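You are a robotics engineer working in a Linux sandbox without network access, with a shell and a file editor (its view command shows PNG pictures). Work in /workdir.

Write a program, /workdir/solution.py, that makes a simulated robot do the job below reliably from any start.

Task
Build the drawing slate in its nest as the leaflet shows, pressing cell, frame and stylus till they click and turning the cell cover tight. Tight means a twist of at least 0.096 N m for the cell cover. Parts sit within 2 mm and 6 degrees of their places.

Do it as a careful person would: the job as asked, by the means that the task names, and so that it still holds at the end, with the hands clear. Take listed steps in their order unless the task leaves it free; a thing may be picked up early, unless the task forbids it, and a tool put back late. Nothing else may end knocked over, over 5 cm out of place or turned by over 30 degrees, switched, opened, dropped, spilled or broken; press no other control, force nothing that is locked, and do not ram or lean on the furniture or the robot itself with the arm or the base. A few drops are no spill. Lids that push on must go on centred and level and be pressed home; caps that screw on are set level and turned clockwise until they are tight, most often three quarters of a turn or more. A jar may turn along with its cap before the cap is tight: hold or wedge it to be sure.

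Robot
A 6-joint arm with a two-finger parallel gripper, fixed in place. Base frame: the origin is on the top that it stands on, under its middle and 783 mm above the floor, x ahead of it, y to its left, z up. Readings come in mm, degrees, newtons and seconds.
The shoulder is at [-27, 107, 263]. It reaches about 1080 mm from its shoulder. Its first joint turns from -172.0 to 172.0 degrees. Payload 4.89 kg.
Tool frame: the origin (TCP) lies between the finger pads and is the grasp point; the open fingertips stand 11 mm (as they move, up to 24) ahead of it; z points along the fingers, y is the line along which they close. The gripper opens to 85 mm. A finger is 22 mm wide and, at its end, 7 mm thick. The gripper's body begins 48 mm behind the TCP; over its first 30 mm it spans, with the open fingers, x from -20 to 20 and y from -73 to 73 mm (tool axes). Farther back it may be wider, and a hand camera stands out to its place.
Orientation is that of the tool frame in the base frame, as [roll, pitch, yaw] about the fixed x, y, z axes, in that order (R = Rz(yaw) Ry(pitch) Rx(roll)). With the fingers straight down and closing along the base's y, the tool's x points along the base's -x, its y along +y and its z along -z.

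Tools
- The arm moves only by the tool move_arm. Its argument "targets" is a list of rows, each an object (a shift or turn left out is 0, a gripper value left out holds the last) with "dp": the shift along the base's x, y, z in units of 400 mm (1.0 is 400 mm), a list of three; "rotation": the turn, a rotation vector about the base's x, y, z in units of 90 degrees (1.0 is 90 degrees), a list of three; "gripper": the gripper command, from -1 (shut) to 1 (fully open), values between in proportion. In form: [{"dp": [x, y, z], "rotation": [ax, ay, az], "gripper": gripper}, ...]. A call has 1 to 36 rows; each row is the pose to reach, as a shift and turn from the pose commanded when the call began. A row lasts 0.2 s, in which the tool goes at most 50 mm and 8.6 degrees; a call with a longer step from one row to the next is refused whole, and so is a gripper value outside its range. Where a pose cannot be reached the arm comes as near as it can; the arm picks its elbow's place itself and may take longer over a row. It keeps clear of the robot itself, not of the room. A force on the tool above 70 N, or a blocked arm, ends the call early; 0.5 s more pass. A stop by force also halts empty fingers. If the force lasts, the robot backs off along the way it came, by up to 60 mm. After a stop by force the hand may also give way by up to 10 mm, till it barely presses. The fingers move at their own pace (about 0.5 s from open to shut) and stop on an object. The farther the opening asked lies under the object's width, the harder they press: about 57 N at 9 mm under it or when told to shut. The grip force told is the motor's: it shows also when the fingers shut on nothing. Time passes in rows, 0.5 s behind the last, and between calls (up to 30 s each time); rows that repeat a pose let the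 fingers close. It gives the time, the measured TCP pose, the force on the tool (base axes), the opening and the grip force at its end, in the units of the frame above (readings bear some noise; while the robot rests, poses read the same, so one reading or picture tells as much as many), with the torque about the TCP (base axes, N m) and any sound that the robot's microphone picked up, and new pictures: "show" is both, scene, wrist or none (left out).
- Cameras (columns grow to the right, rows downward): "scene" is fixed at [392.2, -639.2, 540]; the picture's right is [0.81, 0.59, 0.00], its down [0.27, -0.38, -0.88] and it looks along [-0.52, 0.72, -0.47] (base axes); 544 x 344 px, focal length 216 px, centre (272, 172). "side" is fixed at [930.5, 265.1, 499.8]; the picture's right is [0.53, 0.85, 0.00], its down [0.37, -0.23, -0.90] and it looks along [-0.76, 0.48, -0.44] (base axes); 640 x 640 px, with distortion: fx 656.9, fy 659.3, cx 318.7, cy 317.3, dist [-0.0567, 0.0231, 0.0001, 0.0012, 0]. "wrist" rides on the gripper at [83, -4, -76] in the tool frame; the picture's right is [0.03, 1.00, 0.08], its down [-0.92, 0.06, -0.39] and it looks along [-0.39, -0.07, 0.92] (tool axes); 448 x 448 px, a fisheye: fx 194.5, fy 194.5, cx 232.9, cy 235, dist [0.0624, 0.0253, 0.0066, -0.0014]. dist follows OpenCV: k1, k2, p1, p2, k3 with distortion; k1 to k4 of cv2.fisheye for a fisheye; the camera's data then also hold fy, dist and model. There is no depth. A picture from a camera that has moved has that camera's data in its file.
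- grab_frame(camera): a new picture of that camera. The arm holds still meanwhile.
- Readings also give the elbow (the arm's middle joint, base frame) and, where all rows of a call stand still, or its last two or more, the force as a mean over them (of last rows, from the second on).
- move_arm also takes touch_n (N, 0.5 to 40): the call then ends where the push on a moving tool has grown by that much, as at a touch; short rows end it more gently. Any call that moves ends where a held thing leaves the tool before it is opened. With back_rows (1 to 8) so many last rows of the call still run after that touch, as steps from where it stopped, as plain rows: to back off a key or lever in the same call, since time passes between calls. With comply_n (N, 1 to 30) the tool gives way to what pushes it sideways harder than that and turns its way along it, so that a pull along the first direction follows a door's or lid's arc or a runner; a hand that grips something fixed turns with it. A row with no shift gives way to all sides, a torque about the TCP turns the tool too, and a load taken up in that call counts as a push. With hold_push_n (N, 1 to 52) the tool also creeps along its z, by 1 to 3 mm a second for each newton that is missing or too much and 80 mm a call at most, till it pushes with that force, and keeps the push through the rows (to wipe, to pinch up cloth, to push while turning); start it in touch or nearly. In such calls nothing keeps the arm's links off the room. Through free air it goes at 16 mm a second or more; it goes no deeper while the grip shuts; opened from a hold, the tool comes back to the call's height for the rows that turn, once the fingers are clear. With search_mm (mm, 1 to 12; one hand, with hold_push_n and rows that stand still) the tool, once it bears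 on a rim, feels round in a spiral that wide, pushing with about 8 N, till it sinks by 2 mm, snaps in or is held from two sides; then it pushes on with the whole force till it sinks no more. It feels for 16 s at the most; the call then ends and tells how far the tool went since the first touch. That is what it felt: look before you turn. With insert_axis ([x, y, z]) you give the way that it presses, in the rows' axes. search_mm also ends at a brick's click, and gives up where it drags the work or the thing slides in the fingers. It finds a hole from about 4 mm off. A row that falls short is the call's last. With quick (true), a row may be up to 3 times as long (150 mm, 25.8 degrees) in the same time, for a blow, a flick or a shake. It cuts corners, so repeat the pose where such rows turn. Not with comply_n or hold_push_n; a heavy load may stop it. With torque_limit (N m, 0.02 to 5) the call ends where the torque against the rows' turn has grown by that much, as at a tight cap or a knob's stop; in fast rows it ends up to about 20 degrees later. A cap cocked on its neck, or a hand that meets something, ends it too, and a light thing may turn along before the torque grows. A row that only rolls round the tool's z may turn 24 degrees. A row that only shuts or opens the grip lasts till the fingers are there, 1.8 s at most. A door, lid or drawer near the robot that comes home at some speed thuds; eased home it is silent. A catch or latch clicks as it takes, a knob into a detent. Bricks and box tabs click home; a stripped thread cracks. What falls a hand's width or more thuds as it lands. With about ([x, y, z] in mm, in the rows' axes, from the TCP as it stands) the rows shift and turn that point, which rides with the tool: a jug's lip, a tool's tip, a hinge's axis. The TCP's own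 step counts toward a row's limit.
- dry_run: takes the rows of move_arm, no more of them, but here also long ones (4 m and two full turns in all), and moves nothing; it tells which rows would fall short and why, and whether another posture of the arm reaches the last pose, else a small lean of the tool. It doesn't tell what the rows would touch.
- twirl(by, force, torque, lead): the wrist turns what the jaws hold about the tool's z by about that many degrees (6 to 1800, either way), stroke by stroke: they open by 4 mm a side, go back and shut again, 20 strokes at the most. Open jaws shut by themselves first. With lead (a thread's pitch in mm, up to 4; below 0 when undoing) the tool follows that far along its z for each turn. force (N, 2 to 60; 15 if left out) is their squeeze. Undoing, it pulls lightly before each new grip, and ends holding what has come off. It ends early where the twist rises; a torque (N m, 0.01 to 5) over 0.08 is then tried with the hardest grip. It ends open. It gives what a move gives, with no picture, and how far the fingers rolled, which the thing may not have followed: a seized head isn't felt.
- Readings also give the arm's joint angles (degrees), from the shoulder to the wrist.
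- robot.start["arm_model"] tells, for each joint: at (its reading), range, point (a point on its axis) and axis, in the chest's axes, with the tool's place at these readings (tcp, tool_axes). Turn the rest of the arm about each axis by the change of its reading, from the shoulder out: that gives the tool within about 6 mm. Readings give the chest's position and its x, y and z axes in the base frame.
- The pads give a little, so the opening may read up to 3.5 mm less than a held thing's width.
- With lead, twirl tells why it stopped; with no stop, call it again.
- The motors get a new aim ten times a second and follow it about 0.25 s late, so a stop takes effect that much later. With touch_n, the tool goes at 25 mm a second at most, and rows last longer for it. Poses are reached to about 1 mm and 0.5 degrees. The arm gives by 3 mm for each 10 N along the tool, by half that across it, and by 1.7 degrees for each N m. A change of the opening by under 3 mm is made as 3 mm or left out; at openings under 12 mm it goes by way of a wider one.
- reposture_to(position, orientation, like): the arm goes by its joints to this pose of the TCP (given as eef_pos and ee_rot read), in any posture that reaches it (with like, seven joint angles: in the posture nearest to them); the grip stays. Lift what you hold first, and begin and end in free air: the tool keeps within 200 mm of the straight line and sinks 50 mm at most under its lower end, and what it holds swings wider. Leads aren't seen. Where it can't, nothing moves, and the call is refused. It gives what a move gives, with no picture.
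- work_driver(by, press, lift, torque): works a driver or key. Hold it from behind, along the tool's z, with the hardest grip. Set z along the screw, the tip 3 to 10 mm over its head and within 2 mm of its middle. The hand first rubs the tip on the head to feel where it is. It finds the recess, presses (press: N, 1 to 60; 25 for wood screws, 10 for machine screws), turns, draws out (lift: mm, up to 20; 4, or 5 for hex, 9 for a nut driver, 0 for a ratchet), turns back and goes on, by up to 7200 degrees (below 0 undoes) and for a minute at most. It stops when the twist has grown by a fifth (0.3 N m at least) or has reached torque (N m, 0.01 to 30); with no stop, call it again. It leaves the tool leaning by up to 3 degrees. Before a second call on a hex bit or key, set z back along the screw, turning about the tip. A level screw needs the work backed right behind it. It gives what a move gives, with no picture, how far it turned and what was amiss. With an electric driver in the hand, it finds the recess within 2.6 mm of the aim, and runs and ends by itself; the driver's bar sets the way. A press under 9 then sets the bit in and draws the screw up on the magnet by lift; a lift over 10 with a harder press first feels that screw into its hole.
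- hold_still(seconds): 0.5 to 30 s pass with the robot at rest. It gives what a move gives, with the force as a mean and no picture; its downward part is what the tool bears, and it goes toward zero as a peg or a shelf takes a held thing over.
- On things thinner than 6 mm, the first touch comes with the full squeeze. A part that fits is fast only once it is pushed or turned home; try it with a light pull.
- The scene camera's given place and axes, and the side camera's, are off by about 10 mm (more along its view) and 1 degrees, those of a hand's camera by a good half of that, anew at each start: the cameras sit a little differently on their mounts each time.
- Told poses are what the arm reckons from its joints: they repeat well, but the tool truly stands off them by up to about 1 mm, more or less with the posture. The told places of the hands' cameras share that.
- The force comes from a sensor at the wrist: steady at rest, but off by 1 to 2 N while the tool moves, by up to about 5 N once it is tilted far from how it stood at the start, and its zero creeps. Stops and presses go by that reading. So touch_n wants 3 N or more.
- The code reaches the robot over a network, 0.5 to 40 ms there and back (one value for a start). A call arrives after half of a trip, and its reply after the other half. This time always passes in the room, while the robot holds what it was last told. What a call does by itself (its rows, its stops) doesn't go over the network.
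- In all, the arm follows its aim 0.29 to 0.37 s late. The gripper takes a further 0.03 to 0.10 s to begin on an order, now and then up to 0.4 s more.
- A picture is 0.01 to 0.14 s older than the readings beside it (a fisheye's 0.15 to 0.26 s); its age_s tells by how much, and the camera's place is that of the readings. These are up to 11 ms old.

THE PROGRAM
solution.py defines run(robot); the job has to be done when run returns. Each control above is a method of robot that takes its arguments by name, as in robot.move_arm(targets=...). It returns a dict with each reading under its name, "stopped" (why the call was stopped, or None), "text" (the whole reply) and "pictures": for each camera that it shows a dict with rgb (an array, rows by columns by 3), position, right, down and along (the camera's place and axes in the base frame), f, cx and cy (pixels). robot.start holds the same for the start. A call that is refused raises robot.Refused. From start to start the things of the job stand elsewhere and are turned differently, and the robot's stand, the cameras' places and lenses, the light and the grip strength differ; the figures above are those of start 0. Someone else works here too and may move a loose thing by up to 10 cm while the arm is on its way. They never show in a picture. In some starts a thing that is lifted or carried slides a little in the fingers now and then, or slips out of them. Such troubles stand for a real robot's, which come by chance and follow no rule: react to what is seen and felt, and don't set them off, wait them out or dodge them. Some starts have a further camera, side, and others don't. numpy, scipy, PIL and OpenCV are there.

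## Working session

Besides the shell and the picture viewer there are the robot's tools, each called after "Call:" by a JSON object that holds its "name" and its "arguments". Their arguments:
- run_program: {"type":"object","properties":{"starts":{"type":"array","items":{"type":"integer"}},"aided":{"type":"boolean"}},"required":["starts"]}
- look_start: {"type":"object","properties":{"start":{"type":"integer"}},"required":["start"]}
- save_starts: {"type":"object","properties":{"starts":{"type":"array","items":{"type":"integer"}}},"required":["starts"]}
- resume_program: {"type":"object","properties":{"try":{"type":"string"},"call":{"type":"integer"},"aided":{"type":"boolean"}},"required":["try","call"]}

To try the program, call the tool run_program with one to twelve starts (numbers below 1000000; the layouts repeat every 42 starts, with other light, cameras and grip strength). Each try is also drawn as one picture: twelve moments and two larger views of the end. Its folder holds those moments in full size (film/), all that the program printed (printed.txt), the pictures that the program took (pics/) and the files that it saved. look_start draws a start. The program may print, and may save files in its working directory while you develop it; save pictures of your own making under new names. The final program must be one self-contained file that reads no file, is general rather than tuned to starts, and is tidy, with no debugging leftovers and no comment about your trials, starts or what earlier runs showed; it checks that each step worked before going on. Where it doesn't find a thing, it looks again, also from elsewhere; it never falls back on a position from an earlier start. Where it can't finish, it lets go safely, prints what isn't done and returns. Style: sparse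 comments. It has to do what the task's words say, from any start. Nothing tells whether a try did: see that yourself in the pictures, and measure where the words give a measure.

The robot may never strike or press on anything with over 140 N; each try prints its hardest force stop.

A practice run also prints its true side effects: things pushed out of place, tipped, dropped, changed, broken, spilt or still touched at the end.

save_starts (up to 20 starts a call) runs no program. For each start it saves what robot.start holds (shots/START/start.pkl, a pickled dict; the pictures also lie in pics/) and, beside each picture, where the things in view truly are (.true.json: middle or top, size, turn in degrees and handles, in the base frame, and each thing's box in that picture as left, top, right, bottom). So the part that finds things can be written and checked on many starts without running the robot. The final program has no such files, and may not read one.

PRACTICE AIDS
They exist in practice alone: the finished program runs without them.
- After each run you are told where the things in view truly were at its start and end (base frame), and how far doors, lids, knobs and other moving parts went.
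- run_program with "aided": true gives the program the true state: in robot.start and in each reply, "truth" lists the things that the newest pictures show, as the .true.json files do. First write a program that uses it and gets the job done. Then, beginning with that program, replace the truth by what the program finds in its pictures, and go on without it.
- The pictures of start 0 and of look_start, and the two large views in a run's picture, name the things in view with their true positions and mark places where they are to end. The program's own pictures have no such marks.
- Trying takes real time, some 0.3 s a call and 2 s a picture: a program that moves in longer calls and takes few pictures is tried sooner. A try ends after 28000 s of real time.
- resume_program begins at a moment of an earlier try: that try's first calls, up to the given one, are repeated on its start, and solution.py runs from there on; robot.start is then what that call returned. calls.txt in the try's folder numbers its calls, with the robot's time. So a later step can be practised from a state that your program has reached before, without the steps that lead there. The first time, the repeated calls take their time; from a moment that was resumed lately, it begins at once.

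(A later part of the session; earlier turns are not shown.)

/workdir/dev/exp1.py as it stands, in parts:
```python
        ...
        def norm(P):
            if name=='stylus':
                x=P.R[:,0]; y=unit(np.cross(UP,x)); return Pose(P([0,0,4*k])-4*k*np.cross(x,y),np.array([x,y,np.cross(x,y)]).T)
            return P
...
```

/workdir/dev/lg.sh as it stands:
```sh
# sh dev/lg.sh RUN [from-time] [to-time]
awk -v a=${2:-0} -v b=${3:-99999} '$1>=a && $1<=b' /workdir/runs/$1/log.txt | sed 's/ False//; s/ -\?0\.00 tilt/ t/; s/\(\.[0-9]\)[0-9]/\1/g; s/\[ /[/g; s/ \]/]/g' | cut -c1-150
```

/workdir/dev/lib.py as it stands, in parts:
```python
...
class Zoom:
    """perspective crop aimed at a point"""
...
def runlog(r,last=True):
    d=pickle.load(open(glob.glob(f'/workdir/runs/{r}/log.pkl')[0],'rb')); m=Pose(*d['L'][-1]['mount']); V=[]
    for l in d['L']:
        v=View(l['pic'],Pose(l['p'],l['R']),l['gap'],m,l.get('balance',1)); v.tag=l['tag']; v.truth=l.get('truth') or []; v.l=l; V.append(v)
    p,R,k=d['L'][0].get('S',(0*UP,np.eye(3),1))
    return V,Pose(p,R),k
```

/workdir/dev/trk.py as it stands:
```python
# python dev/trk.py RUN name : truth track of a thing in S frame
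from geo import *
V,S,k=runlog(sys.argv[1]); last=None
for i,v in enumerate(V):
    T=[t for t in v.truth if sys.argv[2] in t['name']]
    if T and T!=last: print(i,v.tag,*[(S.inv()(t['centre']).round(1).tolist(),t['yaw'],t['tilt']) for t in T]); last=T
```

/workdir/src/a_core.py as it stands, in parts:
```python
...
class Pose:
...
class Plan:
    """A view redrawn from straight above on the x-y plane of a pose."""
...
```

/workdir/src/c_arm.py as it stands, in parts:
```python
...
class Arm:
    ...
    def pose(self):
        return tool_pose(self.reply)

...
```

```bash
cd /workdir && cat src/c_arm.py; sed -n 95,224p src/a_core.py
```

```text
# ---------------------------------------------------------------- arm

class Arm:
    """Moves the tool, keeping track of the commanded pose that the rows refer to."""

    def __init__(self, robot):
        self.robot, self.reply = robot, robot.start
        self.aim = self.pose
        self.mount, self.balance = Pose(), 1.0
        self.room = lambda points: np.full(len(points), np.inf)
        self.exits = lambda point: []
        model = robot.start["arm_model"]
        point, axis = np.array(model["point"], float), np.array(model["axis"], float)
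        self.shoulder = point[0] + robot.start["chest position"]
        self.offset = (point[6] - point[0]) @ axis[1]
        self.span = sum(np.linalg.norm(np.cross(point[b] - point[a], axis[1])) for a, b in ((1, 3), (3, 4)))
        self.wrist = abs((point[6] - point[4]) @ axis[5])
        self.hand = abs((model["tcp"] - point[5]) @ axis[6])
        camera = robot.start["pictures"]["wrist"]
        self.eye = self.pose.inv()(camera["position"])
        housing = self.pose.inv()(camera["position"] - 14 * np.array(camera["along"]))
        self.balls = np.array([[0, 0, z, 39] for z in range(-100, -290, -20)] + [[*housing, 28], [50, 0, -105, 18]]
                              + [[-50, y, z, 11] for y in (-7, 7) for z in (-85, -97, -108)]
                              + [[0, y, -62, 24] for y in (-15, 15)], float)
        lens = corners(range(-21, 22, 3), range(-21, 22, 3), [2]) @ [camera[axis] for axis in ("right", "down", "along")]
        self.underside = np.r_[self.pose.inv()(camera["position"] + lens), corners(range(-60, -35, 3), range(-15, 16, 3), [-74])]
        self.load = np.zeros((0, 4))
        self.sounds = ""

    @property
    def pose(self):
        return tool_pose(self.reply)

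    @property
    def gap(self):
        return self.reply["finger_gap"]

    @property
    def tip(self):
        """Height of the fingertips' lowest corner."""
        return self.pose(corners((-11, 11), [0], [tip_length(self.gap)]))[:, 2].min()

    def bearing(self, p):
        """Angle of the first joint that brings the wrist over p."""
        v = np.asarray(p) - self.shoulder
        return heading(v) - np.degrees(np.arcsin(min(1.0, self.offset / np.hypot(*v[:2]))))

    def posture(self, pose):
        """Spare reach (mm) and the last joint's angle at a pose."""
        along = pose.R[:, 2]
        centre = pose.p - self.hand * along
        out, side, _ = turn([0, 0, self.bearing(centre)]).T
        link = unit(np.cross(along, side))
        arm = centre - self.wrist * link - self.shoulder
        roll = np.degrees(np.arctan2(np.cross(pose.R[:, 0], link) @ along, -pose.R[:, 0] @ link))
        stretch = np.hypot(arm @ out, arm[2])
        return min(self.span - stretch, stretch - 190), roll

    def clearance(self, pose, gap):
        finger = np.linspace([0, 42 + gap / 10, -62, 23], [0, gap / 2 + 3, tip_length(gap) - 7, 13], 5)
        finger[-1, 3] = 4
        balls = np.r_[self.balls, self.load, finger, finger * [1, -1, 1, 1]]
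        return np.min(self.room(pose(balls[:, :3])) - balls[:, 3]) - 5

    def strain(self, pose, gap=0.0, rises=(0,)):
        """Grows as a pose, or one so far above it, nears the arm's limits or the leaflet; infinite beyond them."""
        spare, roll = self.posture(pose)
        margins = np.array([spare - 8, 168 - abs(roll), 2 * min(self.clearance(pose.shifted(rise * UP), gap) for rise in rises)])
        return np.inf if margins.min() < 0 else np.maximum(0, 20 - margins).sum() / 3 + abs(roll) / 60

    def allows(self, pose, gap=0.0, rises=(0,)):
        return self.strain(pose, gap, rises) < np.inf

    def line(self, a, b, step=45.0, spin=8.0):
        """Poses from a to b, rolling the way that the last joint's range permits."""
        def split(pose):
            lean = swing(-UP, pose.R[:, 2])
            roll = wrap(heading(-turn(-lean) @ pose.R[:, 0]) - self.bearing(pose.p))
            return np.r_[pose.p, lean, roll + self.bearing(pose.p)]
        a, b = split(a), split(b)
        count = max(1, int(np.ceil(max(np.linalg.norm((b - a)[:3]) / step, np.linalg.norm((b - a)[3:]) * 1.1 / spin))))
        return [Pose(x[:3], turn(x[3:6]) @ down(x[6])) for x in np.linspace(a, b, count + 1)[1:]]

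    def follow(self, poses, gap=None, **options):
        """Runs the poses as rows; tells why the arm stopped early, if it did."""
        for first in range(0, len(poses), 36):
            part = poses[first:first + 36]
            rows = [{"dp": ((q.p - self.aim.p) / 400).tolist(),
                     "rotation": (turn_of(q.R @ self.aim.R.T) / 90).tolist()} for q in part]
            if gap is not None:
                rows = [dict(row, gripper=float(np.clip(gap / 42.5 - 1, -1, 1))) for row in rows]
            self.reply = self.robot.move_arm(targets=rows, **options)
            self.sounds += str(self.reply.get("heard", ""))
            short = [line for line in self.reply["text"].splitlines() if "out of reach" in line]
            stopped = self.reply["stopped"] or " ".join(short)
            self.aim = self.pose if stopped else part[-1]
            if "left the tool" in stopped and len(self.load):
                raise Trouble("it slipped out of the fingers")
            if stopped:
                return stopped
        return ""

    def through(self, poses, gap=None, step=45.0):
        """Moves through free air."""
        rows = [q for a, b in zip([self.aim] + poses, poses) for q in self.line(a, b, step)]
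        stopped = self.follow(rows + rows[-1:] * 2, gap)
        if np.linalg.norm(self.pose.p - self.aim.p) > 1.3 or np.linalg.norm(turn_of(self.pose.R @ self.aim.R.T)) > 1:
            self.aim = self.pose
        if stopped:
            raise Trouble(stopped)

    def travel(self, goal, level, gap=None):
        """Goes up to the level, over to the goal round the leaflet, and down."""
        start, end = (q.shifted(UP * max(0.0, level - q.p[2])) for q in (self.aim, goal))
        narrow, wide = sorted((self.gap, self.gap if gap is None else gap))
        if wide > narrow + 2 and start.p[2] > self.aim.p[2] + 1:
            self.through([start])

        def margin(route, gap=narrow):
            rows = [q for a, b in zip(route, route[1:]) for q in self.line(a, b, 15, 10)]
            return min(0.0, *(min(self.clearance(q, gap), self.posture(q)[0] - 4) for q in rows))
        if margin([start, end, goal], wide) == 0:
            return self.through([start, end, goal], gap)
        ways = [(start.p, end.p), (start.p, start.p), (end.p, end.p)]
        ways += itertools.product([start.p] + self.exits(start.p), [end.p] + self.exits(end.p))
        route = max(([start, Pose(a, start.R), Pose(b, end.R), end] for a, b in ways), key=margin)
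        if margin(route + [goal]) < margin([start, start]) - 6:
            raise Trouble("there is no way for the arm")
        self.through(route, gap if gap == narrow else None)
        self.through([end, end, goal], gap)

    def settle(self, goal, gap=None):
        """Comes to a pose closely; the joints ignore tiny steps, so each try starts from a little way off."""
        for count, angle in enumerate((90, 270, 45, 225, 135, 315, 0, 180)):
            aside = goal.shifted(turn([0, 0, self.bearing(goal.p) + angle]) @ [2, 0, 3])
            self.through([aside, aside, goal], gap, 20)
            if np.linalg.norm((goal.p - self.pose.p)[:2]) < 0.3 + 0.05 * count:
                break

    def shift(self, by, step=20.0, **options):
        return self.follow(self.line(self.aim, self.aim.shifted(by), step), **options)

    def feel(self, depth, step=1.2, up=UP):
        """Sinks slowly; tells whether it met something. The sensor is noisy on the move, so an early touch has to repeat."""
        end = self.aim.p @ up - depth
        touched = self.shift(-depth * up, step, touch_n=3.5)
        if touched and self.aim.p @ up > end + 5:
            touched = self.shift((end - self.aim.p @ up) * up, step, touch_n=3.5)
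        return bool(touched)

    def sink(self, goal, up=UP):
        """Feels its way down to just the goal's height; tells whether it met something."""
        for _ in range(3):
            short = (self.pose.p - goal.p) @ up
            if short > 0.3 and self.feel(short, 1.5, up):
                return True
        return False

    def jaws(self, gap):
        self.follow([self.aim] * 3, gap)

    def push(self, force, poses=None, **options):
        """Bears down with a force; the commanded pose then lies deeper than the tool by the arm's give."""
        stopped = self.follow(poses or [self.aim] * 6, hold_push_n=force, **options)
        along = self.aim.R[:, 2]
        self.aim = self.aim.shifted(along * ((self.pose.p - self.aim.p) @ along - 0.29 * (self.reply["ft_force"] @ along)))
        return stopped

    def look(self):
        picture = self.robot.grab_frame(camera="wrist")["pictures"]["wrist"]
        return View(picture, self.pose, self.gap, self.mount, self.balance)


    return Pose(reply["eef_pos"], Rotation.from_euler("xyz", reply["ee_rot"], degrees=True).as_matrix())


# ---------------------------------------------------------------- hand camera

class View:
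    """A picture of the hand's fisheye; `mount` is the shared correction of its told pose."""

    def __init__(self, picture, tool, gap, mount, balance=1.0):
        u, _, v = np.linalg.svd(np.array([picture["right"], picture["down"], picture["along"]], float).T)
        self.told = Pose(picture["position"], u @ v)
        self.tool, self.gap, self.mount = tool, gap, mount
        self.rgb = np.float32(np.asarray(picture["rgb"]) * balance)
        self.focal = np.array([picture["f"], picture.get("fy", picture["f"])])
        self.centre = np.array([picture["cx"], picture["cy"]])
        self.angles = np.linspace(0, 1.6, 400)
        self.radii = self.angles * np.polyval(np.r_[np.asarray(picture["dist"])[::-1], 1], self.angles ** 2)
        self.clear = self._clear_mask()

    @property
    def pose(self):
        return self.told @ self.mount

    def project(self, points, pose=None):
        q = (pose or self.pose).inv()(points)
        r = np.hypot(q[..., 0], q[..., 1]) + 1e-9
        radius = np.interp(np.arctan2(r, q[..., 2]), self.angles, self.radii)
        return q[..., :2] * (radius / r)[..., None] * self.focal + self.centre

    def rays(self, pixels):
        x = (np.asarray(pixels, float) - self.centre) / self.focal
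        angle = np.interp(np.linalg.norm(x, axis=-1), self.radii, self.angles)[..., None]
        return np.concatenate([unit(x) * np.sin(angle), np.cos(angle)], -1) @ self.pose.R.T

    def on_level(self, pixels, z):
        rays, eye = self.rays(pixels), self.pose.p
        return eye + rays * (z - eye[2]) / np.minimum(rays[..., 2:], -0.05)

    def sample(self, pixels, image=None):
        pixels = np.asarray(pixels, np.float32)
        grid = pixels.reshape(-1, pixels.shape[-2], 2)
        out = cv2.remap(self.rgb if image is None else image, grid, None, cv2.INTER_LINEAR)
        return out.reshape(pixels.shape[:-1] + out.shape[2:])

    def sees(self, pixels):
        return self.sample(pixels, self.clear) > 0.99

    def _clear_mask(self):
        """One where neither the hand nor the lens's rim is in the picture."""
        lit = (cv2.blur(self.rgb.max(2), (5, 5)) > 16).astype(np.uint8)
        mask = np.zeros(lit.shape, np.uint8)
        cv2.fillConvexPoly(mask, cv2.convexHull(cv2.findNonZero(lit)), 1)
        mask = cv2.erode(mask, np.ones((13, 13), np.uint8), borderValue=0)
        tip, half = tip_length(self.gap), self.gap / 2
        boxes = [((-40, 17), (y, y + 20), (-70, tip - 36)) for y in range(-80, 80, 20)]
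        for side in (-1, 1):
            boxes.append(((-12, 12), (side * (half - 1), side * (half + 8.5)), (tip - 40, tip + 1)))
            boxes.append(((-12, 12), (side * half, side * (half + 16)), (tip - 40, tip - 6)))
        for box in boxes:
            outline = self.project(self.tool(corners(*box)))
            cv2.fillConvexPoly(mask, cv2.convexHull(np.int32(np.round(outline))), 0)
        return mask.astype(np.float32)


class Plan:
    """A view redrawn from straight above on the x-y plane of a pose."""

    def __init__(self, view, pose, size, step):
        self.pose, self.step = pose, step
        self.corner = -np.broadcast_to(np.asarray(size, float), 2) / 2
        columns, rows = np.int32(-2 * self.corner / step) + 1
        self.points = self.place(np.stack(np.meshgrid(np.arange(columns), np.arange(rows)), -1))
        pixels = view.project(self.points)
        self.rgb, self.clear = view.sample(pixels), view.sees(pixels)

    def place(self, cells):
        xy = np.asarray(cells, float) * self.step + self.corner
        return self.pose(np.concatenate([xy, np.zeros_like(xy[..., :1])], -1))

    def cells(self, points):
        return (self.pose.inv()(points)[..., :2] - self.corner) / self.step


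def tinted(rgb, hue, spread, saturation, value=40):
    hsv = cv2.cvtColor(np.float32(rgb).reshape(1, -1, 3), cv2.COLOR_RGB2HSV).reshape(rgb.shape)
    return (abs(wrap(hsv[..., 0] - hue)) < spread) & (hsv[..., 1] > saturation) & (hsv[..., 2] > value)


def white_balance(view):
    colours = view.rgb[view.clear > 0]
    greys = colours[(colours.min(1) > np.maximum(110, 0.72 * colours.max(1))) & (colours.max(1) < 245)]
    return np.median(greys.mean(1, keepdims=True) / greys, 0) if len(greys) > 500 else np.ones(3)


def disc(radius):
    return cv2.getStructuringElement(cv2.MORPH_ELLIPSE, (2 * int(radius) + 1,) * 2)


class Blob:
    """A connected patch of a plan, with its tightest rectangle in base coordinates."""

    def __init__(self, plan, mask):
        self.mask = mask
        box = plan.place(cv2.boxPoints(cv2.minAreaRect(cv2.findNonZero(np.uint8(mask)))))
        short, long = sorted((box[1] - box[0], box[2] - box[1]), key=np.linalg.norm)
        self.p, self.yaw = box.mean(0), heading(long)
        self.length, self.width = np.linalg.norm(long) + plan.step, np.linalg.norm(short) + plan.step
        self.area = mask.sum() * plan.step ** 2


def blobs(plan, mask, least, most):
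    count, labels, stats, _ = cv2.connectedComponentsWithStats(np.uint8(mask & plan.clear))
    return [Blob(plan, labels == i) for i in range(1, count) if least < stats[i, 4] * plan.step ** 2 < most]


def spot_nest(view):
    """Rough pose of the slate's back: a blue oblong with an orange border."""
    plan = Plan(view, Pose([*view.pose.p[:2], 10]), 1400, 2.5)
    blue = cv2.morphologyEx(np.uint8(tinted(plan.rgb, 218, 28, 0.42)), cv2.MORPH_CLOSE, disc(2)) > 0
    orange = tinted(plan.rgb, 38, 32, 0.2)
    best, most = None, 0.5
    for blob in blobs(plan, blue, 6000, 20000):
        body = np.uint8(blob.mask)
        border = orange[cv2.dilate(body, disc(6)) > cv2.dilate(body, disc(2))].mean()
        if border > most and 120 < blob.length < 180 and 70 < blob.width < 120:
            yaw = heading(blob.p) + wrap(blob.yaw - heading(blob.p), 180)
            best, most = Pose(blob.p - 8 * UP, turn([0, 0, yaw])), border
    return best
```

```bash
cd /workdir && cat src/b1_fit.py; cat dev/hook.py
```

```text
# ---------------------------------------------------------------- fitting shapes to pictures

class Shape:
    """Points along edges, each with its tangent and the normals of the two faces that meet there."""

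    def __init__(self, edges, traits, solids=()):
        self.edges, self.traits, self.solids = edges, traits, list(solids)
        self.sharp, self.tone = traits[:, 0] > 0, traits[:, 1:]

    def only(self, test):
        keep = test(*self.edges[:, 0].T)
        return Shape(self.edges[keep], self.traits[keep], self.solids)

    def __add__(self, other):
        return Shape(np.r_[self.edges, other.edges], np.r_[self.traits, other.traits], self.solids + other.solids)

    def at(self, p=(0, 0, 0), R=np.eye(3), scale=1.0):
        edges = self.edges @ R.T
        edges[:, 0] = edges[:, 0] * scale + p
        return Shape(edges, self.traits, [(n @ R.T, d * scale + n @ R.T @ p) for n, d in self.solids])

    def shown(self, eye):
        """Which edges are seen from there, and which of them belong to the outline."""
        points = self.edges[:, 0]
        rays = eye - points
        front = np.einsum("nfi,ni->nf", self.edges[:, 2:], unit(rays))
        outline = front.prod(1) < 0
        seen = outline | self.sharp & (front[:, 1] > 0.1)
        for normals, offsets in self.solids:
            speed, room = rays @ normals.T + 1e-9, offsets - 0.1 - points @ normals.T
            enter = np.where(speed < 0, room / speed, 0).max(1, initial=0)
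            seen &= enter > np.where(speed > 0, room / speed, 1).min(1)
        return seen, outline

    def traced(self, view, outline_only=False):
        """The visible edges, their pixels and their outward directions in a view."""
        seen, outline = self.shown(view.pose.p)
        points, tangents, first, second = self.edges.transpose(1, 0, 2)
        pixels = view.project(points)
        across = unit(view.project(points + 0.3 * tangents) - pixels) @ QUARTER
        flank = np.where(outline[:, None], first + second, first - second * (first * second).sum(1, keepdims=True))
        across *= np.sign(((view.project(points + 0.3 * flank) - pixels) * across).sum(1))[:, None]
        seen &= view.sees(pixels + 2 * across) & view.sees(pixels - 2 * across)
        index = np.flatnonzero(seen & outline if outline_only else seen)
        return index, pixels[index], across[index]


def oblong(length, width, radius=0.0, step=2.0):
    """Anticlockwise outline of a rectangle with rounded corners."""
    knots = []
    for quarter, side in enumerate(((1, 1), (-1, 1), (-1, -1), (1, -1))):
        angles = (quarter + np.linspace(0, 1, 9)) * np.pi / 2
        knots += list((np.array([length, width]) / 2 - radius) * side + radius * np.c_[np.cos(angles), np.sin(angles)])
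    return np.vstack([np.linspace(a, b, int(np.ceil(np.linalg.norm(b - a) / step - 1e-6)), endpoint=False)
                      for a, b in zip(knots, knots[1:] + knots[:1])])


def circle(diameter):
    return oblong(diameter, diameter, diameter / 2)


def loft(outline, heights, insets=0.0, solid=True, hole=False, sharp=False, tone=(0, 0, 0)):
    """An upright body, or a hole, whose outline is drawn in by so much at each height."""
    ahead = unit(np.roll(outline, -1, 0) - outline) @ QUARTER
    behind = np.roll(ahead, 1, 0)
    mitre = (ahead + behind) / (1 + (ahead * behind).sum(1, keepdims=True))
    rings = np.array([np.c_[outline - inset * mitre, np.full(len(outline), z)]
                      for z, inset in zip(heights, np.broadcast_to(insets, len(heights)))])
    along, rise = np.roll(rings, -1, 1) - rings, np.diff(rings, axis=0)
    walls = unit(np.cross(along[:-1], rise)) * (-1 if hole else 1)
    faces = np.r_[walls[:1] * 0 - UP, walls, walls[:1] * 0 + UP]
    edges = [np.stack([rings + along / 2, unit(along), faces[:-1], faces[1:]], -2).reshape(-1, 4, 3)]
    for ring, up, wall in zip(rings, rise, walls):
        count = int(np.ceil(up[0, 2] / 2.5))
        edges += [np.stack([ring + up * (i + 0.5) / count, unit(up), wall, np.roll(wall, 1, 0)], 1) for i in range(count)]
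    edges = np.vstack(edges)
    bend = (edges[:, 2] * edges[:, 3]).sum(1)
    planes = np.unique(np.round(faces.reshape(-1, 3), 4), axis=0)
    solids = [(planes, (rings.reshape(-1, 3) @ planes.T).max(0))] if solid and not hole else []
    traits = np.c_[sharp & (bend < 0.5), np.tile(tone, (len(bend), 1))]
    return Shape(edges[bend < 0.9999], traits[bend < 0.9999], solids)


def contrast(steps, tone):
    """The size of colour steps, counting only what goes the way of the tone where one is given."""
    return np.where(tone.any(-1), np.maximum(0, (steps * unit(tone)).sum(-1)), np.linalg.norm(steps, axis=-1))


def search(views, shape, poses, reach, step):
    """The best match among the poses, each shifted level by up to the reach, and its score."""
    span = np.arange(-reach, reach + 1e-6, step)
    shifts, results = corners(span, span, [0]), []
    for pose in poses:
        body, total, count = shape.at(pose.p, pose.R), np.zeros(len(shifts)), 10
        for view in views:
            index, _, across = body.traced(view)
            if len(index):
                pixels = view.project(body.edges[index, 0] + shifts[:, None])
                steps = contrast(view.sample(pixels - 1.2 * across) - view.sample(pixels + 1.2 * across), body.tone[index])
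                total, count = total + (steps / (steps + 20)).sum(1), count + len(index)
        results.append((pose.shifted(shifts[total.argmax()]), total.max() / count))
    return max(results, key=lambda result: result[1])


def find_edges(view, shape, reach, inside=None):
    """Looks across each visible edge for its step in the picture, or for the border of a colour."""
    index, pixels, across = shape.traced(view, bool(inside))
    if len(index) < 4:
        return index[:0], pixels[:0], across[:0], np.zeros(0)
    offsets = np.arange(-reach - 1.5, reach + 1.51, 0.5)
    lines = pixels[:, None] + offsets[:, None] * across[:, None]
    colours = sum(view.sample(lines + side * across[:, None] @ QUARTER) for side in (-0.8, 0, 0.8)) / 3
    tone = shape.tone[index, None]
    if inside:
        colours, tone = 100 * cv2.blur(np.float32(inside(colours)), (5, 1))[..., None], np.ones((1, 1, 1))
    steps = contrast((colours[:, :-4] + colours[:, 1:-3] - colours[:, 3:-1] - colours[:, 4:]) / 3, tone)
    before, step, after = steps[:, :-2], steps[:, 1:-1], steps[:, 2:]
    worth = (step >= before) * (step > after) * step ** 2 / (step ** 2 + 36)
    best = (worth * step ** 0.5 * np.exp(-0.7 * (offsets[3:-3] / reach) ** 2)).argmax(1)
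    before, step, after, worth = (x[np.arange(len(best)), best] for x in (before, step, after, worth))
    offset = offsets[3 + best] + 0.25 * np.clip((after - before) / (2 * step - before - after + 1e-6), -1, 1)
    return index, pixels + offset[:, None] * across, across, worth


def fit(views, build, spread, inside=None, reaches=(4, 3, 2, 1.5)):
    """Finds the numbers, each within about its spread of zero, for which build's shape matches the views.

    Also gives, for each view, the share of the shape's edges that were found in it."""
    spread, x = np.asarray(spread, float), np.zeros(len(spread))
    free, bloom = np.flatnonzero(spread), 0.0
    for reach in reaches:
        shape = build(x)
        found = [find_edges(view, shape, reach, inside) for view in views]
        worth = np.concatenate([f[3] for f in found])

        def misses(y):
            points = build(y).edges[:, 0]
            return np.concatenate([((v.project(points[f[0]]) - f[1]) * f[2]).sum(1) for v, f in zip(views, found)])
        miss = misses(x)
        slopes = np.array([(misses(x + 0.01 * spread * np.eye(len(x))[i]) - miss) * 100 for i in free] + [miss * 0 + 0.2]).T
        prior, change = np.r_[x[free] / spread[free], 0], np.r_[np.zeros(len(free)), bloom]
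        for tolerance in np.geomspace(reach / 2, reach / 4, 6):
            weight = 6 * worth / (1 + ((miss + slopes @ change) / tolerance) ** 2) ** 2
            change = -np.linalg.solve(slopes.T * weight @ slopes + np.eye(len(prior)), slopes.T @ (weight * miss) + prior)
        x[free] += change[:-1] * spread[free]
        bloom = change[-1]
    build(x)
    hits = np.split(worth * np.exp(-((miss + slopes @ change) / 0.8) ** 2), np.cumsum([len(f[0]) for f in found])[:-1])
    return x, np.array([hit.sum() / (len(hit) + 2) for hit in hits])




# ---- dev hook
import pickle,traceback
np.set_printoptions(suppress=True,precision=2,linewidth=200)
NAMES=dict(magnet='round magnet',cell='coin cell',cover='cell cover',key='erase key',slider='lock slider',stylus='stylus',board='slate circuit board',screen='screen panel',frame='slate frame')
_L=[];_T=[];_S=[];_J=[]
def _look(self):
    r=self.robot.grab_frame(camera='wrist'); pic=r['pictures']['wrist']
    _L.append(dict(tag='',pic=pic,p=self.pose.p,R=self.pose.R,gap=self.gap,truth=r.get('truth'),mount=(self.mount.p.copy(),self.mount.R.copy()),balance=self.balance))
    v=View(pic,self.pose,self.gap,self.mount,self.balance); v.i=len(_L)-1
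    return v
Arm.look=_look
def LOG(*a,sight=None,shot=0):
    job=_J[0]; arm=job.arm; a=list(a)
    if shot and arm.robot.start.get('truth'): 
        arm.look(); n=job.holding; _L[-1]['tag']=n+':'+a[0]
        T=[t for t in _L[-1]['truth'] if t['name']==NAMES[n]]
        if T:
            t=min(T,key=lambda t:np.linalg.norm(t['centre']-arm.pose.p)); a+=['| hand',arm.pose.inv()(t['centre'])-[0,0,tip_length(arm.gap)],round(wrap(t['yaw']-arm.pose.yaw)),'tilt',t['tilt']]
    if sight:
        _S.append(dict(tag=a[0],name=sight.part.name,p=sight.pose.p,R=sight.pose.R,size=sight.part.size,views=[v.i for v in sight.views]))
        T=[t for t in _L[-1]['truth'] or [] if t['name']==NAMES[sight.part.name]]
        if T:
            c=sight.pose(UP*sight.part.size[2]*(1 if sight.part.name=='frame' else .5)); t=min(T,key=lambda t:np.linalg.norm(t['centre']-c))
            a+=['| err',c-t['centre'],wrap(sight.pose.yaw-t['yaw'],sight.part.period or 1e-3),'tilt',t['tilt']]
    _T.append(f"{arm.reply['time']:5.0f} #{len(_L)-1} "+' '.join(f'{x:.2f}' if isinstance(x,float) else ' '.join(str(x).split()) for x in a))
_B=[]
def _pk(s): return dict(name=s.part.name,body=None if not s.part.body else s.part.body.R,p=s.pose.p,R=s.pose.R,views=s.views and [v.i for v in s.views])
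_unc=Job.uncovered
def _u(self,name):
    seen=_unc(self,name); b=self.bench
    _B.append(dict(t=self.arm.reply['time'],seen=_pk(seen),leads={n:[_pk(s) for s in l] for n,l in b.leads.items()},seated=[_pk(s) for s in b.seated],posts=list(b.posts),leaf=(b.to_leaflet.p,b.to_leaflet.R)))
    return seen
Job.uncovered=_u
_pick=Job.pick
def _p(self,seen,*a): self.holding=seen.part.name; return _pick(self,seen,*a)
Job.pick=_p
_init=Job.__init__
def _i(self,robot): _init(self,robot); _J.append(self)
Job.__init__=_i
_C=[]
class _Spy:
    def __init__(s,r): s.r=r
    def __getattr__(s,n): return getattr(s.r,n)
    def move_arm(s,**k):
        r=s.r.move_arm(**k); T=k.pop('targets')
        _C.append(dict({n:r.get(n) for n in ('time','eef_pos','ee_rot','ft_force','moment','finger_gap','grasp_force','stopped','heard','text')},n=len(T),last=T[-1],opt=k))
        return r
_run=run
def run(robot):
    try: _run(_Spy(robot))
    except Exception: _T.append(traceback.format_exc()); print(traceback.format_exc()[-500:])
    b=_J[0].bench
    if b: _L[0]['S']=(b.slate.p,b.slate.R,b.scale)
    pickle.dump(dict(L=_L,S=_S,C=_C,B=_B),open('log.pkl','wb')); open('log.txt','w').write('\n'.join(_T)+'\n')
    print('troubles',sum('TROUBLE' in t for t in _T))
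```

```bash
cd /workdir && sh dev/lg.sh 037_start43 470 900 | head -20; echo; sh dev/lg.sh 037_start48 100 900 | head -30; echo; sh dev/lg.sh 037_start49 660 1000 | head -20; echo; sh dev/lg.sh 037_start50 400 900 | head -20; python dev/trk.py 037_start48 magnet | tail -3; python dev/trk.py 037_start50 'coin cell' | tail -2;  python dev/trk.py 037_start43 key | tail -2; python dev/trk.py 037_start49 frame | tail -2
```

```text
  472 #69 grip [-0.0 -0. 0.6] -0.1 19.0 | hand [-0.1 0.5 -4.9] -1 tilt 0
  476 #69 TROUBLE key TEST DROP
  492 #73 inspect key [-234.1 19.2 4.7] -65.2 0.0 [0.1 0.2] True | err [-140.0 -264.9 5.2] 133.5 tilt 0
  499 #76 inspect key [-231.9 20.9 1.7] -97.3 0.0 [0.3 0.2] True | err [-141.2 -262.4 2.2] 101.4 tilt 0
  504 #78 inspect key [-230.2 20.4 1.5] 78.3 0.0 [0.3 0.2] True | err [-140.4 -260.8 2.0] -82.8 tilt 0
  510 #80 inspect key [-175.1 14.5 -3.5] 84.1 0.0 [0.3 0.2] True | err [-122.0 -208.5 -3.0] -77.0 tilt 0
  545 #90 inspect key [-232.3 18.9 4.6] -67.7 0.0 [0.2 0.1] True | err [-139.3 -263.2 5.0] 131.0 tilt 0
  550 #92 inspect key [-232.5 21.0 -1.8] -96.1 0.0 [0.2 0.2] True | err [-141.5 -262.9 -1.3] 102.6 tilt 0
  555 #94 inspect key [-264.4 36.2 -5.6] 123.4 0.0 [0.0 0.2] True | err [-163.6 -290.4 -5.0] -37.7 tilt 0
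  562 #97 inspect key [-231.3 20.9 -2.3] 85.0 0.0 [0.3 0.2] True | err [-141.1 -261.8 -1.8] -76.1 tilt 0
  568 #99 inspect key [-175.5 14.6 -1.2] -96.0 0.0 [0.3 0.3] True | err [-122.2 -208.8 -0.7] 102.7 tilt 0
  601 #108 inspect key [-231.5 20.7 -9.6] -95.2 0.0 [0.1 0.2] | err [-141.0 -262.0 -9.7] t 0
  606 #110 inspect key [-157.5 28.8 4.7] -22.7 0.0 [0.1 0.1] True | err [-131.9 -188.2 5.2] 176.0 tilt 0
  612 #112 inspect key [-277.7 91.4 -0.3] 172.8 0.0 [0.2 0.2] True | err [-220.3 -290.8 0.3] 11.6 tilt 0
  620 #115 inspect key [-267.0 33.6 -8.5] 111.5 0.0 [0.2 0.2] True | err [-161.6 -293.6 -7.9] -49.7 tilt 0
  627 #118 inspect key [-176.5 13.5 9.0] -8.3 0.0 [0.1 0.3] True | err [-121.3 -210.1 9.5] -169.6 tilt 0
  659 #127 inspect key [-177.9 8.0 -8.4] 79.8 0.0 [0.3 0.1] True | err [-116.4 -212.7 -8.0] -81.4 tilt 0
  665 #129 inspect key [-232.4 21.4 -7.1] -7.3 0.0 [0.1 0.1] True | err [-141.8 -262.7 -6.6] -168.5 tilt 0
  672 #132 inspect key [-234.3 19.2 5.4] -62.9 0.0 [0.2 0.2] True | err [-140.1 -265.1 5.9] 135.8 tilt 0
  678 #134 inspect key [-269.5 37.5 3.0] 16.0 0.0 [0.0 0.1] True | err [-165.9 -295.2 3.6] -145.1 tilt 0

  106 #20 grip [-0.0 -0. 0.2] -0.2 21.9 | hand [0.0 0.4 -3.4] 52 tilt 1
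  109 #20 TROUBLE magnet TEST DROP
  120 #23 inspect magnet [-95.5 -132.1 4.8] -44.0 0.0 [0.9 0.8] | err [0.0 -0.7 -1.2] t 0
  120 #23 choose 15.9 16.6 [0. 0. 24.5] lean 0.0 yaw -90.0
  125 #24 pre [-0.0 0.1 0.1] [0.8 0.8 0.8] | err [0.0 -0.6 -1.1] t 0
  140 #25 grip [-0.0 -0. -0.] 0.1 22.5 | hand [0.3 -0.0 -3.2] -11 tilt 1
  146 #26 carried 0.1 | hand [0.1 0.4 -3.0] -11 tilt 1
  158 #27 poke 0 0 [-0.3 -0.3 -2.7] slid 0.0
  168 #29 inspect magnet [-37.3 0.5 3.3] -43.8 0.0 [0.5 0.7] | err [0.1 0.3 0.5] t 0
  168 #29 CHECK magnet [-0.4 0.5 1.1] -43.8 0.1
  177 #29 press magnet -0.2
  179 #29 HEIGHT magnet -0.2 
  187 #31 inspect magnet [-96.7 -130.7 -2.5] -43.8 0.0 [0.3 0.2] | err [-50.8 -74.5 0.3] t 36
  198 #35 inspect magnet [-281.9 -151.0 -4.1] -43.6 0.0 [0.3 0.2] | err [-170.4 -217.4 -1.4] t 36
  256 #50 inspect magnet [-7.4 -195.7 -8.3] -43.3 0.0 [0.3 0.3 0.4] | err [58.6 -59.6 -5.5] t 36
  269 #54 inspect magnet [2.4 -143.1 -22.3] -44.0 0.0 [0.3 0.2] | err [29.3 -14.7 -19.4] t 36
  323 #68 inspect magnet [3.6 -141.2 -1.] -43.8 0.0 [0.3 0.2 0.2] | err [28.8 -12.5 1.9] t 36
  329 #70 inspect magnet [-96.4 -130.8 1.0] -43.7 0.0 [0.3 0.2] | err [-50.5 -74.4 3.8] t 36
  380 #84 inspect magnet [-283.5 -151.6 -3.9] -43.6 0.0 [0.2 0.4] | err [-171.1 -218.9 -1.2] t 36

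  661 #94 grip [-0.0 -0. 0.5] -0.3 21.2 | hand [0.1 63.9 -6.1] -90 tilt 6
  668 #94 TROUBLE frame TEST DROP
  678 #97 inspect frame [-28.8 88.9 -47.0] -176.1 62.6 [0.0 0.1] | err [27.6 36.0 -56.9] 140.0 tilt 12
  707 #107 inspect frame [-16.0 84.3 -37.0] -174.7 45.4 [0.0 0.0] | err [33.6 24.9 -45.5] 141.4 tilt 12
  715 #110 inspect frame [-18.2 90.4 -23.8] 176.3 55.5 [0.0 0.1] | err [37.7 30.7 -33.1] 132.5 tilt 12
  725 #113 inspect frame [-18.3 93.1 -23.5] 177.9 51.1 [0.0 0.1] | err [38.9 32.8 -32.4] 134.1 tilt 12
  731 #116 inspect frame [-20.6 93.1 -26.1] 179.5 53.2 [0.0 0.1] | err [37.0 34.2 -35.2] 135.7 tilt 12
  766 #125 inspect frame [-27.7 90.8 -36.4] -174.9 55.4 [0.0 0.1] | err [29.3 36.6 -45.7] 141.2 tilt 12
  775 #128 inspect frame [-18.7 94.8 -27.5] 178.6 52.9 [0.0 0.1] | err [39.6 34.4 -36.6] 134.8 tilt 12
  807 #137 inspect frame [-17.5 90.9 -23.4] 177.9 28.8 [0.0 0.0] | err [37.6 28.5 -30.8] 134.1 tilt 12
  814 #140 inspect frame [-12.1 90.5 -49.2] -175.9 52.5 [0.0 0.0] | err [40.4 28.6 -58.3] 140.2 tilt 12

  402 #59 TROUBLE cell TEST DROP
26 magnet:carried ([-37.0, -0.2, 20.2], 123.0, 1) ([-8.5, -112.1, -0.6], -143.0, 36)
27  ([-37.0, -0.2, 15.2], 123.0, 1) ([-8.5, -112.1, -0.6], -143.0, 36)
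28  ([-37.7, 0.4, 5.2], 126.0, 0) ([-8.5, -112.1, -0.6], -143.0, 36)
59 cell:grip ([118.8, -141.2, 6.5], 158.0, 0)
60  ([109.9, -122.3, -0.5], 138.0, 180)
69 key:grip ([60.0, -87.5, -0.7], -106.0, 0)
70  ([55.8, -56.6, 6.2], -122.0, 0)
86 screen:carried ([-186.8, 32.0, 6.6], 148.0, 6)
95  ([-32.6, 49.3, 12.8], 11.0, 12)
```

```bash
cd /workdir && cat > dev/t.py <<'E'
from geo import *
ims=[]
for run,P,size in (('037_start43',(55.8,-56.6,6),70),('037_start48',(-8.5,-112,0),70),('037_start50',(110,-122,0),70),('037_start49',(-32,49,12),220),('037_start46',(53,0,10),110)):
    V,S,k=runlog(run); t0={'43':70,'48':21,'50':60,'49':95,'46':35}[run[-2:]]
    idx=sorted(range(t0,len(V) if run[-2:]!='46' else 38),key=lambda i:np.linalg.norm(V[i].pose.p-S(P)))[:2]
    for i in idx:
        im=Zoom(V[i],S(P),size,300).im; cv2.putText(im,f'{run[-2:]}:{i}',(5,20),0,.6,(255,0,0),2); ims.append(im)
cv2.imwrite('v/a.png',np.vstack([np.hstack(ims[0::2]),np.hstack(ims[1::2])]))
E
python dev/t.py
```

```text
(no output)
```

View /workdir/v/a.png

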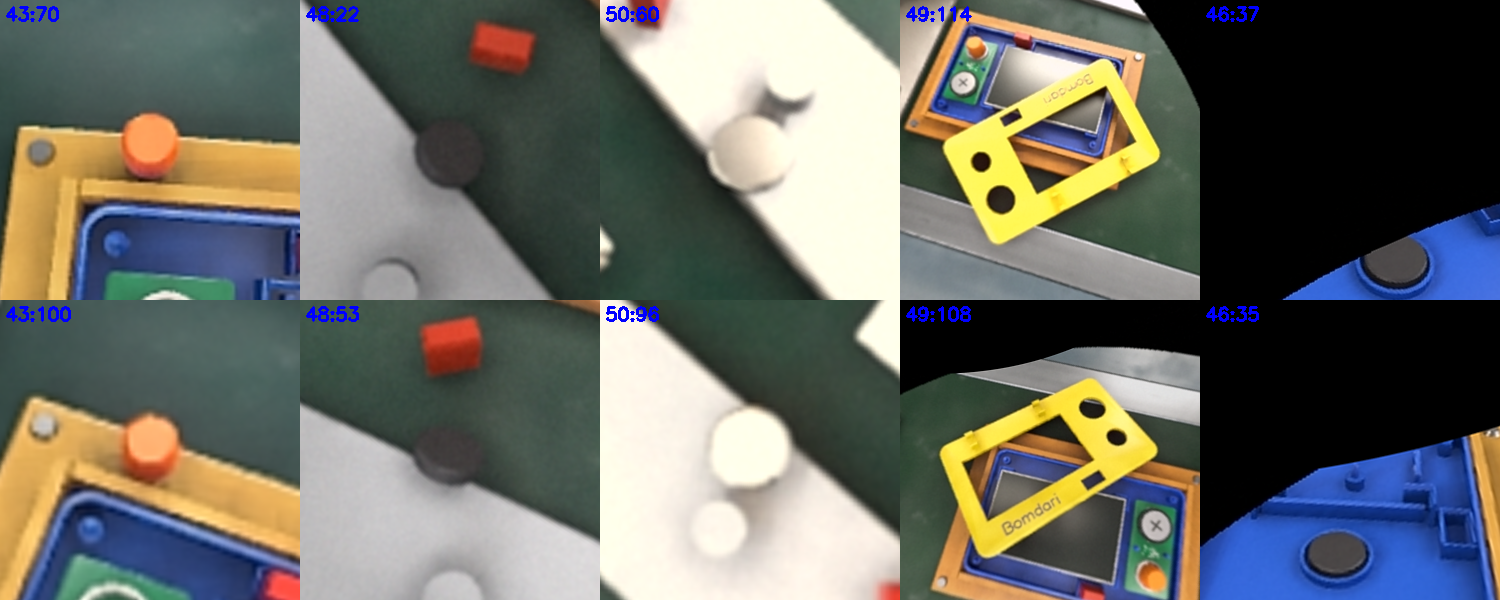

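```bash
cd /workdir && sh dev/lg.sh 037_start46 190 470 | grep -v pre; python dev/trk.py 037_start46 circuit | tail -22; echo; sh dev/lg.sh 037_start45 250 370 | grep -v pre;  python dev/trk.py 037_start45 circuit | sed -n 2,9p
```

```text
  197 #32 inspect board [-174.8 -20.7 6.3] -166.6 0.0 [0.6 0.7] | err [0.1 -0.5 0.0] -0.0 tilt 0
  197 #32 choose 26.6 59.8 [-6.1 0. 16.2] lean 6.0 yaw -0.0
  214 #34 grip [-0.1 -0. 0.2] 0.2 20.7 | hand [-4.5 -0.1 -4.8] 180 tilt 0
  217 #34 TROUBLE board TEST DROP
  228 #36 inspect board [-147.1 -20.1 -2.2] -144.7 0.0 [0.5 0.7] | err [0.5 -0.2 -0.4] -0.1 tilt 0
  228 #36 choose 79.8 59.8 [-6.1 0. 16.2] lean 6.0 yaw -0.0
  246 #37 touched 7.4
  246 #37 TROUBLE board something is in the way beside the board
  257 #39 inspect board [-147.3 -19.9 -2.3] -144.3 0.0 [0.6 0.6] | err [0.3 -0.1 -0.5] 0.2 tilt 0
  257 #39 choose 105.3 59.8 [-6.1 0. 16.2] lean 6.0 yaw -0.0
  271 #40 touched 7.6
  271 #40 TROUBLE board something is in the way beside the board
  281 #42 inspect board [-147.3 -19.8 -2.3] -144.3 0.0 [0.6 0.6] | err [0.3 0.0 -0.5] 0.2 tilt 0
  281 #42 choose 107.0 18.0 [2.1 -17.5 26.6] lean 12.0 yaw -0.0
  306 #43 touched 5.1
  306 #43 TROUBLE board something is in the way beside the board
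  316 #45 inspect board [-147.1 -19.7 -2.0] -144.3 0.0 [0.5 0.5] | err [0.5 0.1 -0.2] 0.2 tilt 0
  316 #45 choose 108.9 18.0 [-0.9 -15.9 27.2] lean 24.0 yaw 119.9
  331 #46 touched 1.4
  335 #47 grip [0.9 0. -2.3] 0.4 16.4 | hand [-22.0 -8.0 -5.6] 62 tilt 1
  336 #47 TROUBLE board it slipped out of the fingers
  346 #49 inspect board [-148.8 -19.8 -2.4] -143.4 0.0 [0.7 0.7] | err [-0.1 -0.1 -0.6] 0.1 tilt 0
  346 #49 choose 109.1 18.0 [-0.9 -15.9 27.2] lean 24.0 yaw 119.9
  358 #50 touched 1.6
  362 #51 grip [1.1 -0. -4.6] -6.3 1.2 | hand [-22.2 -8.7 -2.5] 61 tilt 0
  362 #51 TROUBLE board the board was not gripped
  374 #53 inspect board [-149.9 -19.5 -1.7] -142.2 0.0 [0.6 0.6] | err [-0.2 0.1 0.0] 0.3 tilt 0
  374 #53 choose 105.9 59.8 [-1.4 0. 18.1] lean 30.0 yaw -0.0
  391 #54 touched 7.1
  391 #54 TROUBLE board something is in the way beside the board
  402 #56 inspect board [-149.9 -19.5 -2.4] -142.7 0.0 [0.6 0.6] | err [-0.2 0.0 -0.6] -0.1 tilt 0
  402 #56 choose 109.3 18.0 [0.2 -17.1 27.1] lean 18.0 yaw 60.0
  429 #58 grip [-0.7 -0. -1.4] 0.6 23.8 | hand [-5.6 9.3 5.2] 122 tilt 0
  431 #58 TROUBLE board it slipped out of the fingers
  442 #60 inspect board [-147.6 -25.0 -2.5] -148.0 0.0 [0.7 0.7] | err [0.5 -0.2 -0.7] 0.5 tilt 0
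  442 #60 choose 109.6 18.0 [0.2 -17.1 27.1] lean 18.0 yaw 60.0
  457 #62 grip [-0.1 0. -1.7] 0.4 18.6 | hand [-6.1 8.1 5.4] 119 tilt 0
  458 #62 TROUBLE board it slipped out of the fingers
  469 #64 inspect board [-148.3 -26.2 -2.4] -148.7 0.0 [0.7 0.7] | err [-0.0 -0.4 -0.6] -0.1 tilt 0
  469 #64 choose 95.4 59.8 [-5.5 0. 17.6] lean 18.0 yaw -0.0
0  ([-174.9, -20.2, 8.5], -161.0, 0)
35  ([-147.7, -19.8, 0.4], -139.0, 0)
47 board:grip ([-147.6, -18.8, 1.4], -137.0, 1)
48  ([-148.7, -19.7, 0.4], -138.0, 0)
51 board:grip ([-149.7, -19.6, 0.4], -137.0, 0)
58 board:grip ([-149.7, -19.6, 0.4], -134.0, 0)
59  ([-148.2, -24.8, 0.4], -143.0, 0)
62 board:grip ([-148.2, -24.8, 0.4], -144.0, 0)
63  ([-148.3, -25.8, 0.4], -143.0, 0)
69 board:grip ([-149.3, -25.7, 0.4], -143.0, 0)
70 board:carried ([50.1, -1.0, 25.1], 7.0, 3)
71  ([51.0, -2.1, 20.1], 7.0, 3)
72  ([48.7, -4.9, 14.1], 7.0, 13)
78  ([47.6, -5.8, 14.1], 7.0, 13)
81  ([47.7, -4.8, 14.1], 7.0, 13)

  252 #36 TROUBLE board TEST DROP
  261 #38 inspect board [-38.7 -29.7 9.] -62.6 14.3 [0.6 0.6] | err [-0.4 -0.0 -0.0] -0.5 tilt 13
  261 #38 choose 72.5 57.9 [-3.7 0. 16.3] lean 0.0 yaw 0.0
  274 #39 touched 4.5
  274 #39 TROUBLE board something is in the way beside the board
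  284 #41 inspect board [-38.0 -28.9 8.9] -63.3 14.5 [0.6 0.5] | err [-0.1 -0.0 -0.0] -0.1 tilt 13
  284 #41 choose 99.5 57.9 [-3.7 0. 16.3] lean 0.0 yaw 0.0
  310 #42 touched 5.5
  310 #42 TROUBLE board something is in the way beside the board
  319 #44 inspect board [-37.4 -28.1 8.5] -63.1 13.6 [0.6 0.6] | err [-0.0 -0.1 -0.5] 0.0 tilt 13
  319 #44 choose 102.6 17.4 [0.2 -18.0 25.9] lean 6.0 yaw -75.0
  345 #46 grip [-0.6 -0. -0.9] 0.0 16.3 | hand [19.7 4.9 -1.8] -107 tilt 11
  350 #47 carried -0.2 | hand [19.6 5.0 -2.] -105 tilt 3
  365 #48 poke 0 0 [-0.1 0.0 -0.7] slid 0.0
37  ([-37.9, -29.6, 11.1], -31.0, 13)
40  ([-37.4, -28.8, 11.1], -32.0, 13)
43  ([-36.8, -27.9, 11.1], -32.0, 13)
46 board:grip ([-37.4, -28.8, 11.1], -32.0, 11)
47 board:carried ([49.7, -0.7, 25.0], 31.0, 3)
48  ([49.7, -0.7, 20.0], 31.0, 3)
49  ([49.7, -0.7, 9.0], 31.0, 0)
59  ([49.7, -0.7, 9.0], 28.0, 0)
```

```bash
cd /workdir && cat > dev/t.py <<'E'
from geo import *
ims=[]
V,S,k=runlog('037_start46')
for i in (35,36): ims.append(Zoom(V[i],S((-160,-20,0)),130,400).im)
V,S,k=runlog('037_start49')
for i in (99,100,101,102): 
    p=Plan(V[i],Pose([*V[i].pose.p[:2],S.p[2]],S.R),399,1); ims.append(np.uint8(np.clip(p.rgb[::-1,:,::-1],0,255)))
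cv2.imwrite('v/a.png',np.vstack([np.hstack(ims[:3]),np.hstack(ims[3:])]))
E
python dev/t.py
```

```text
(no output)
```

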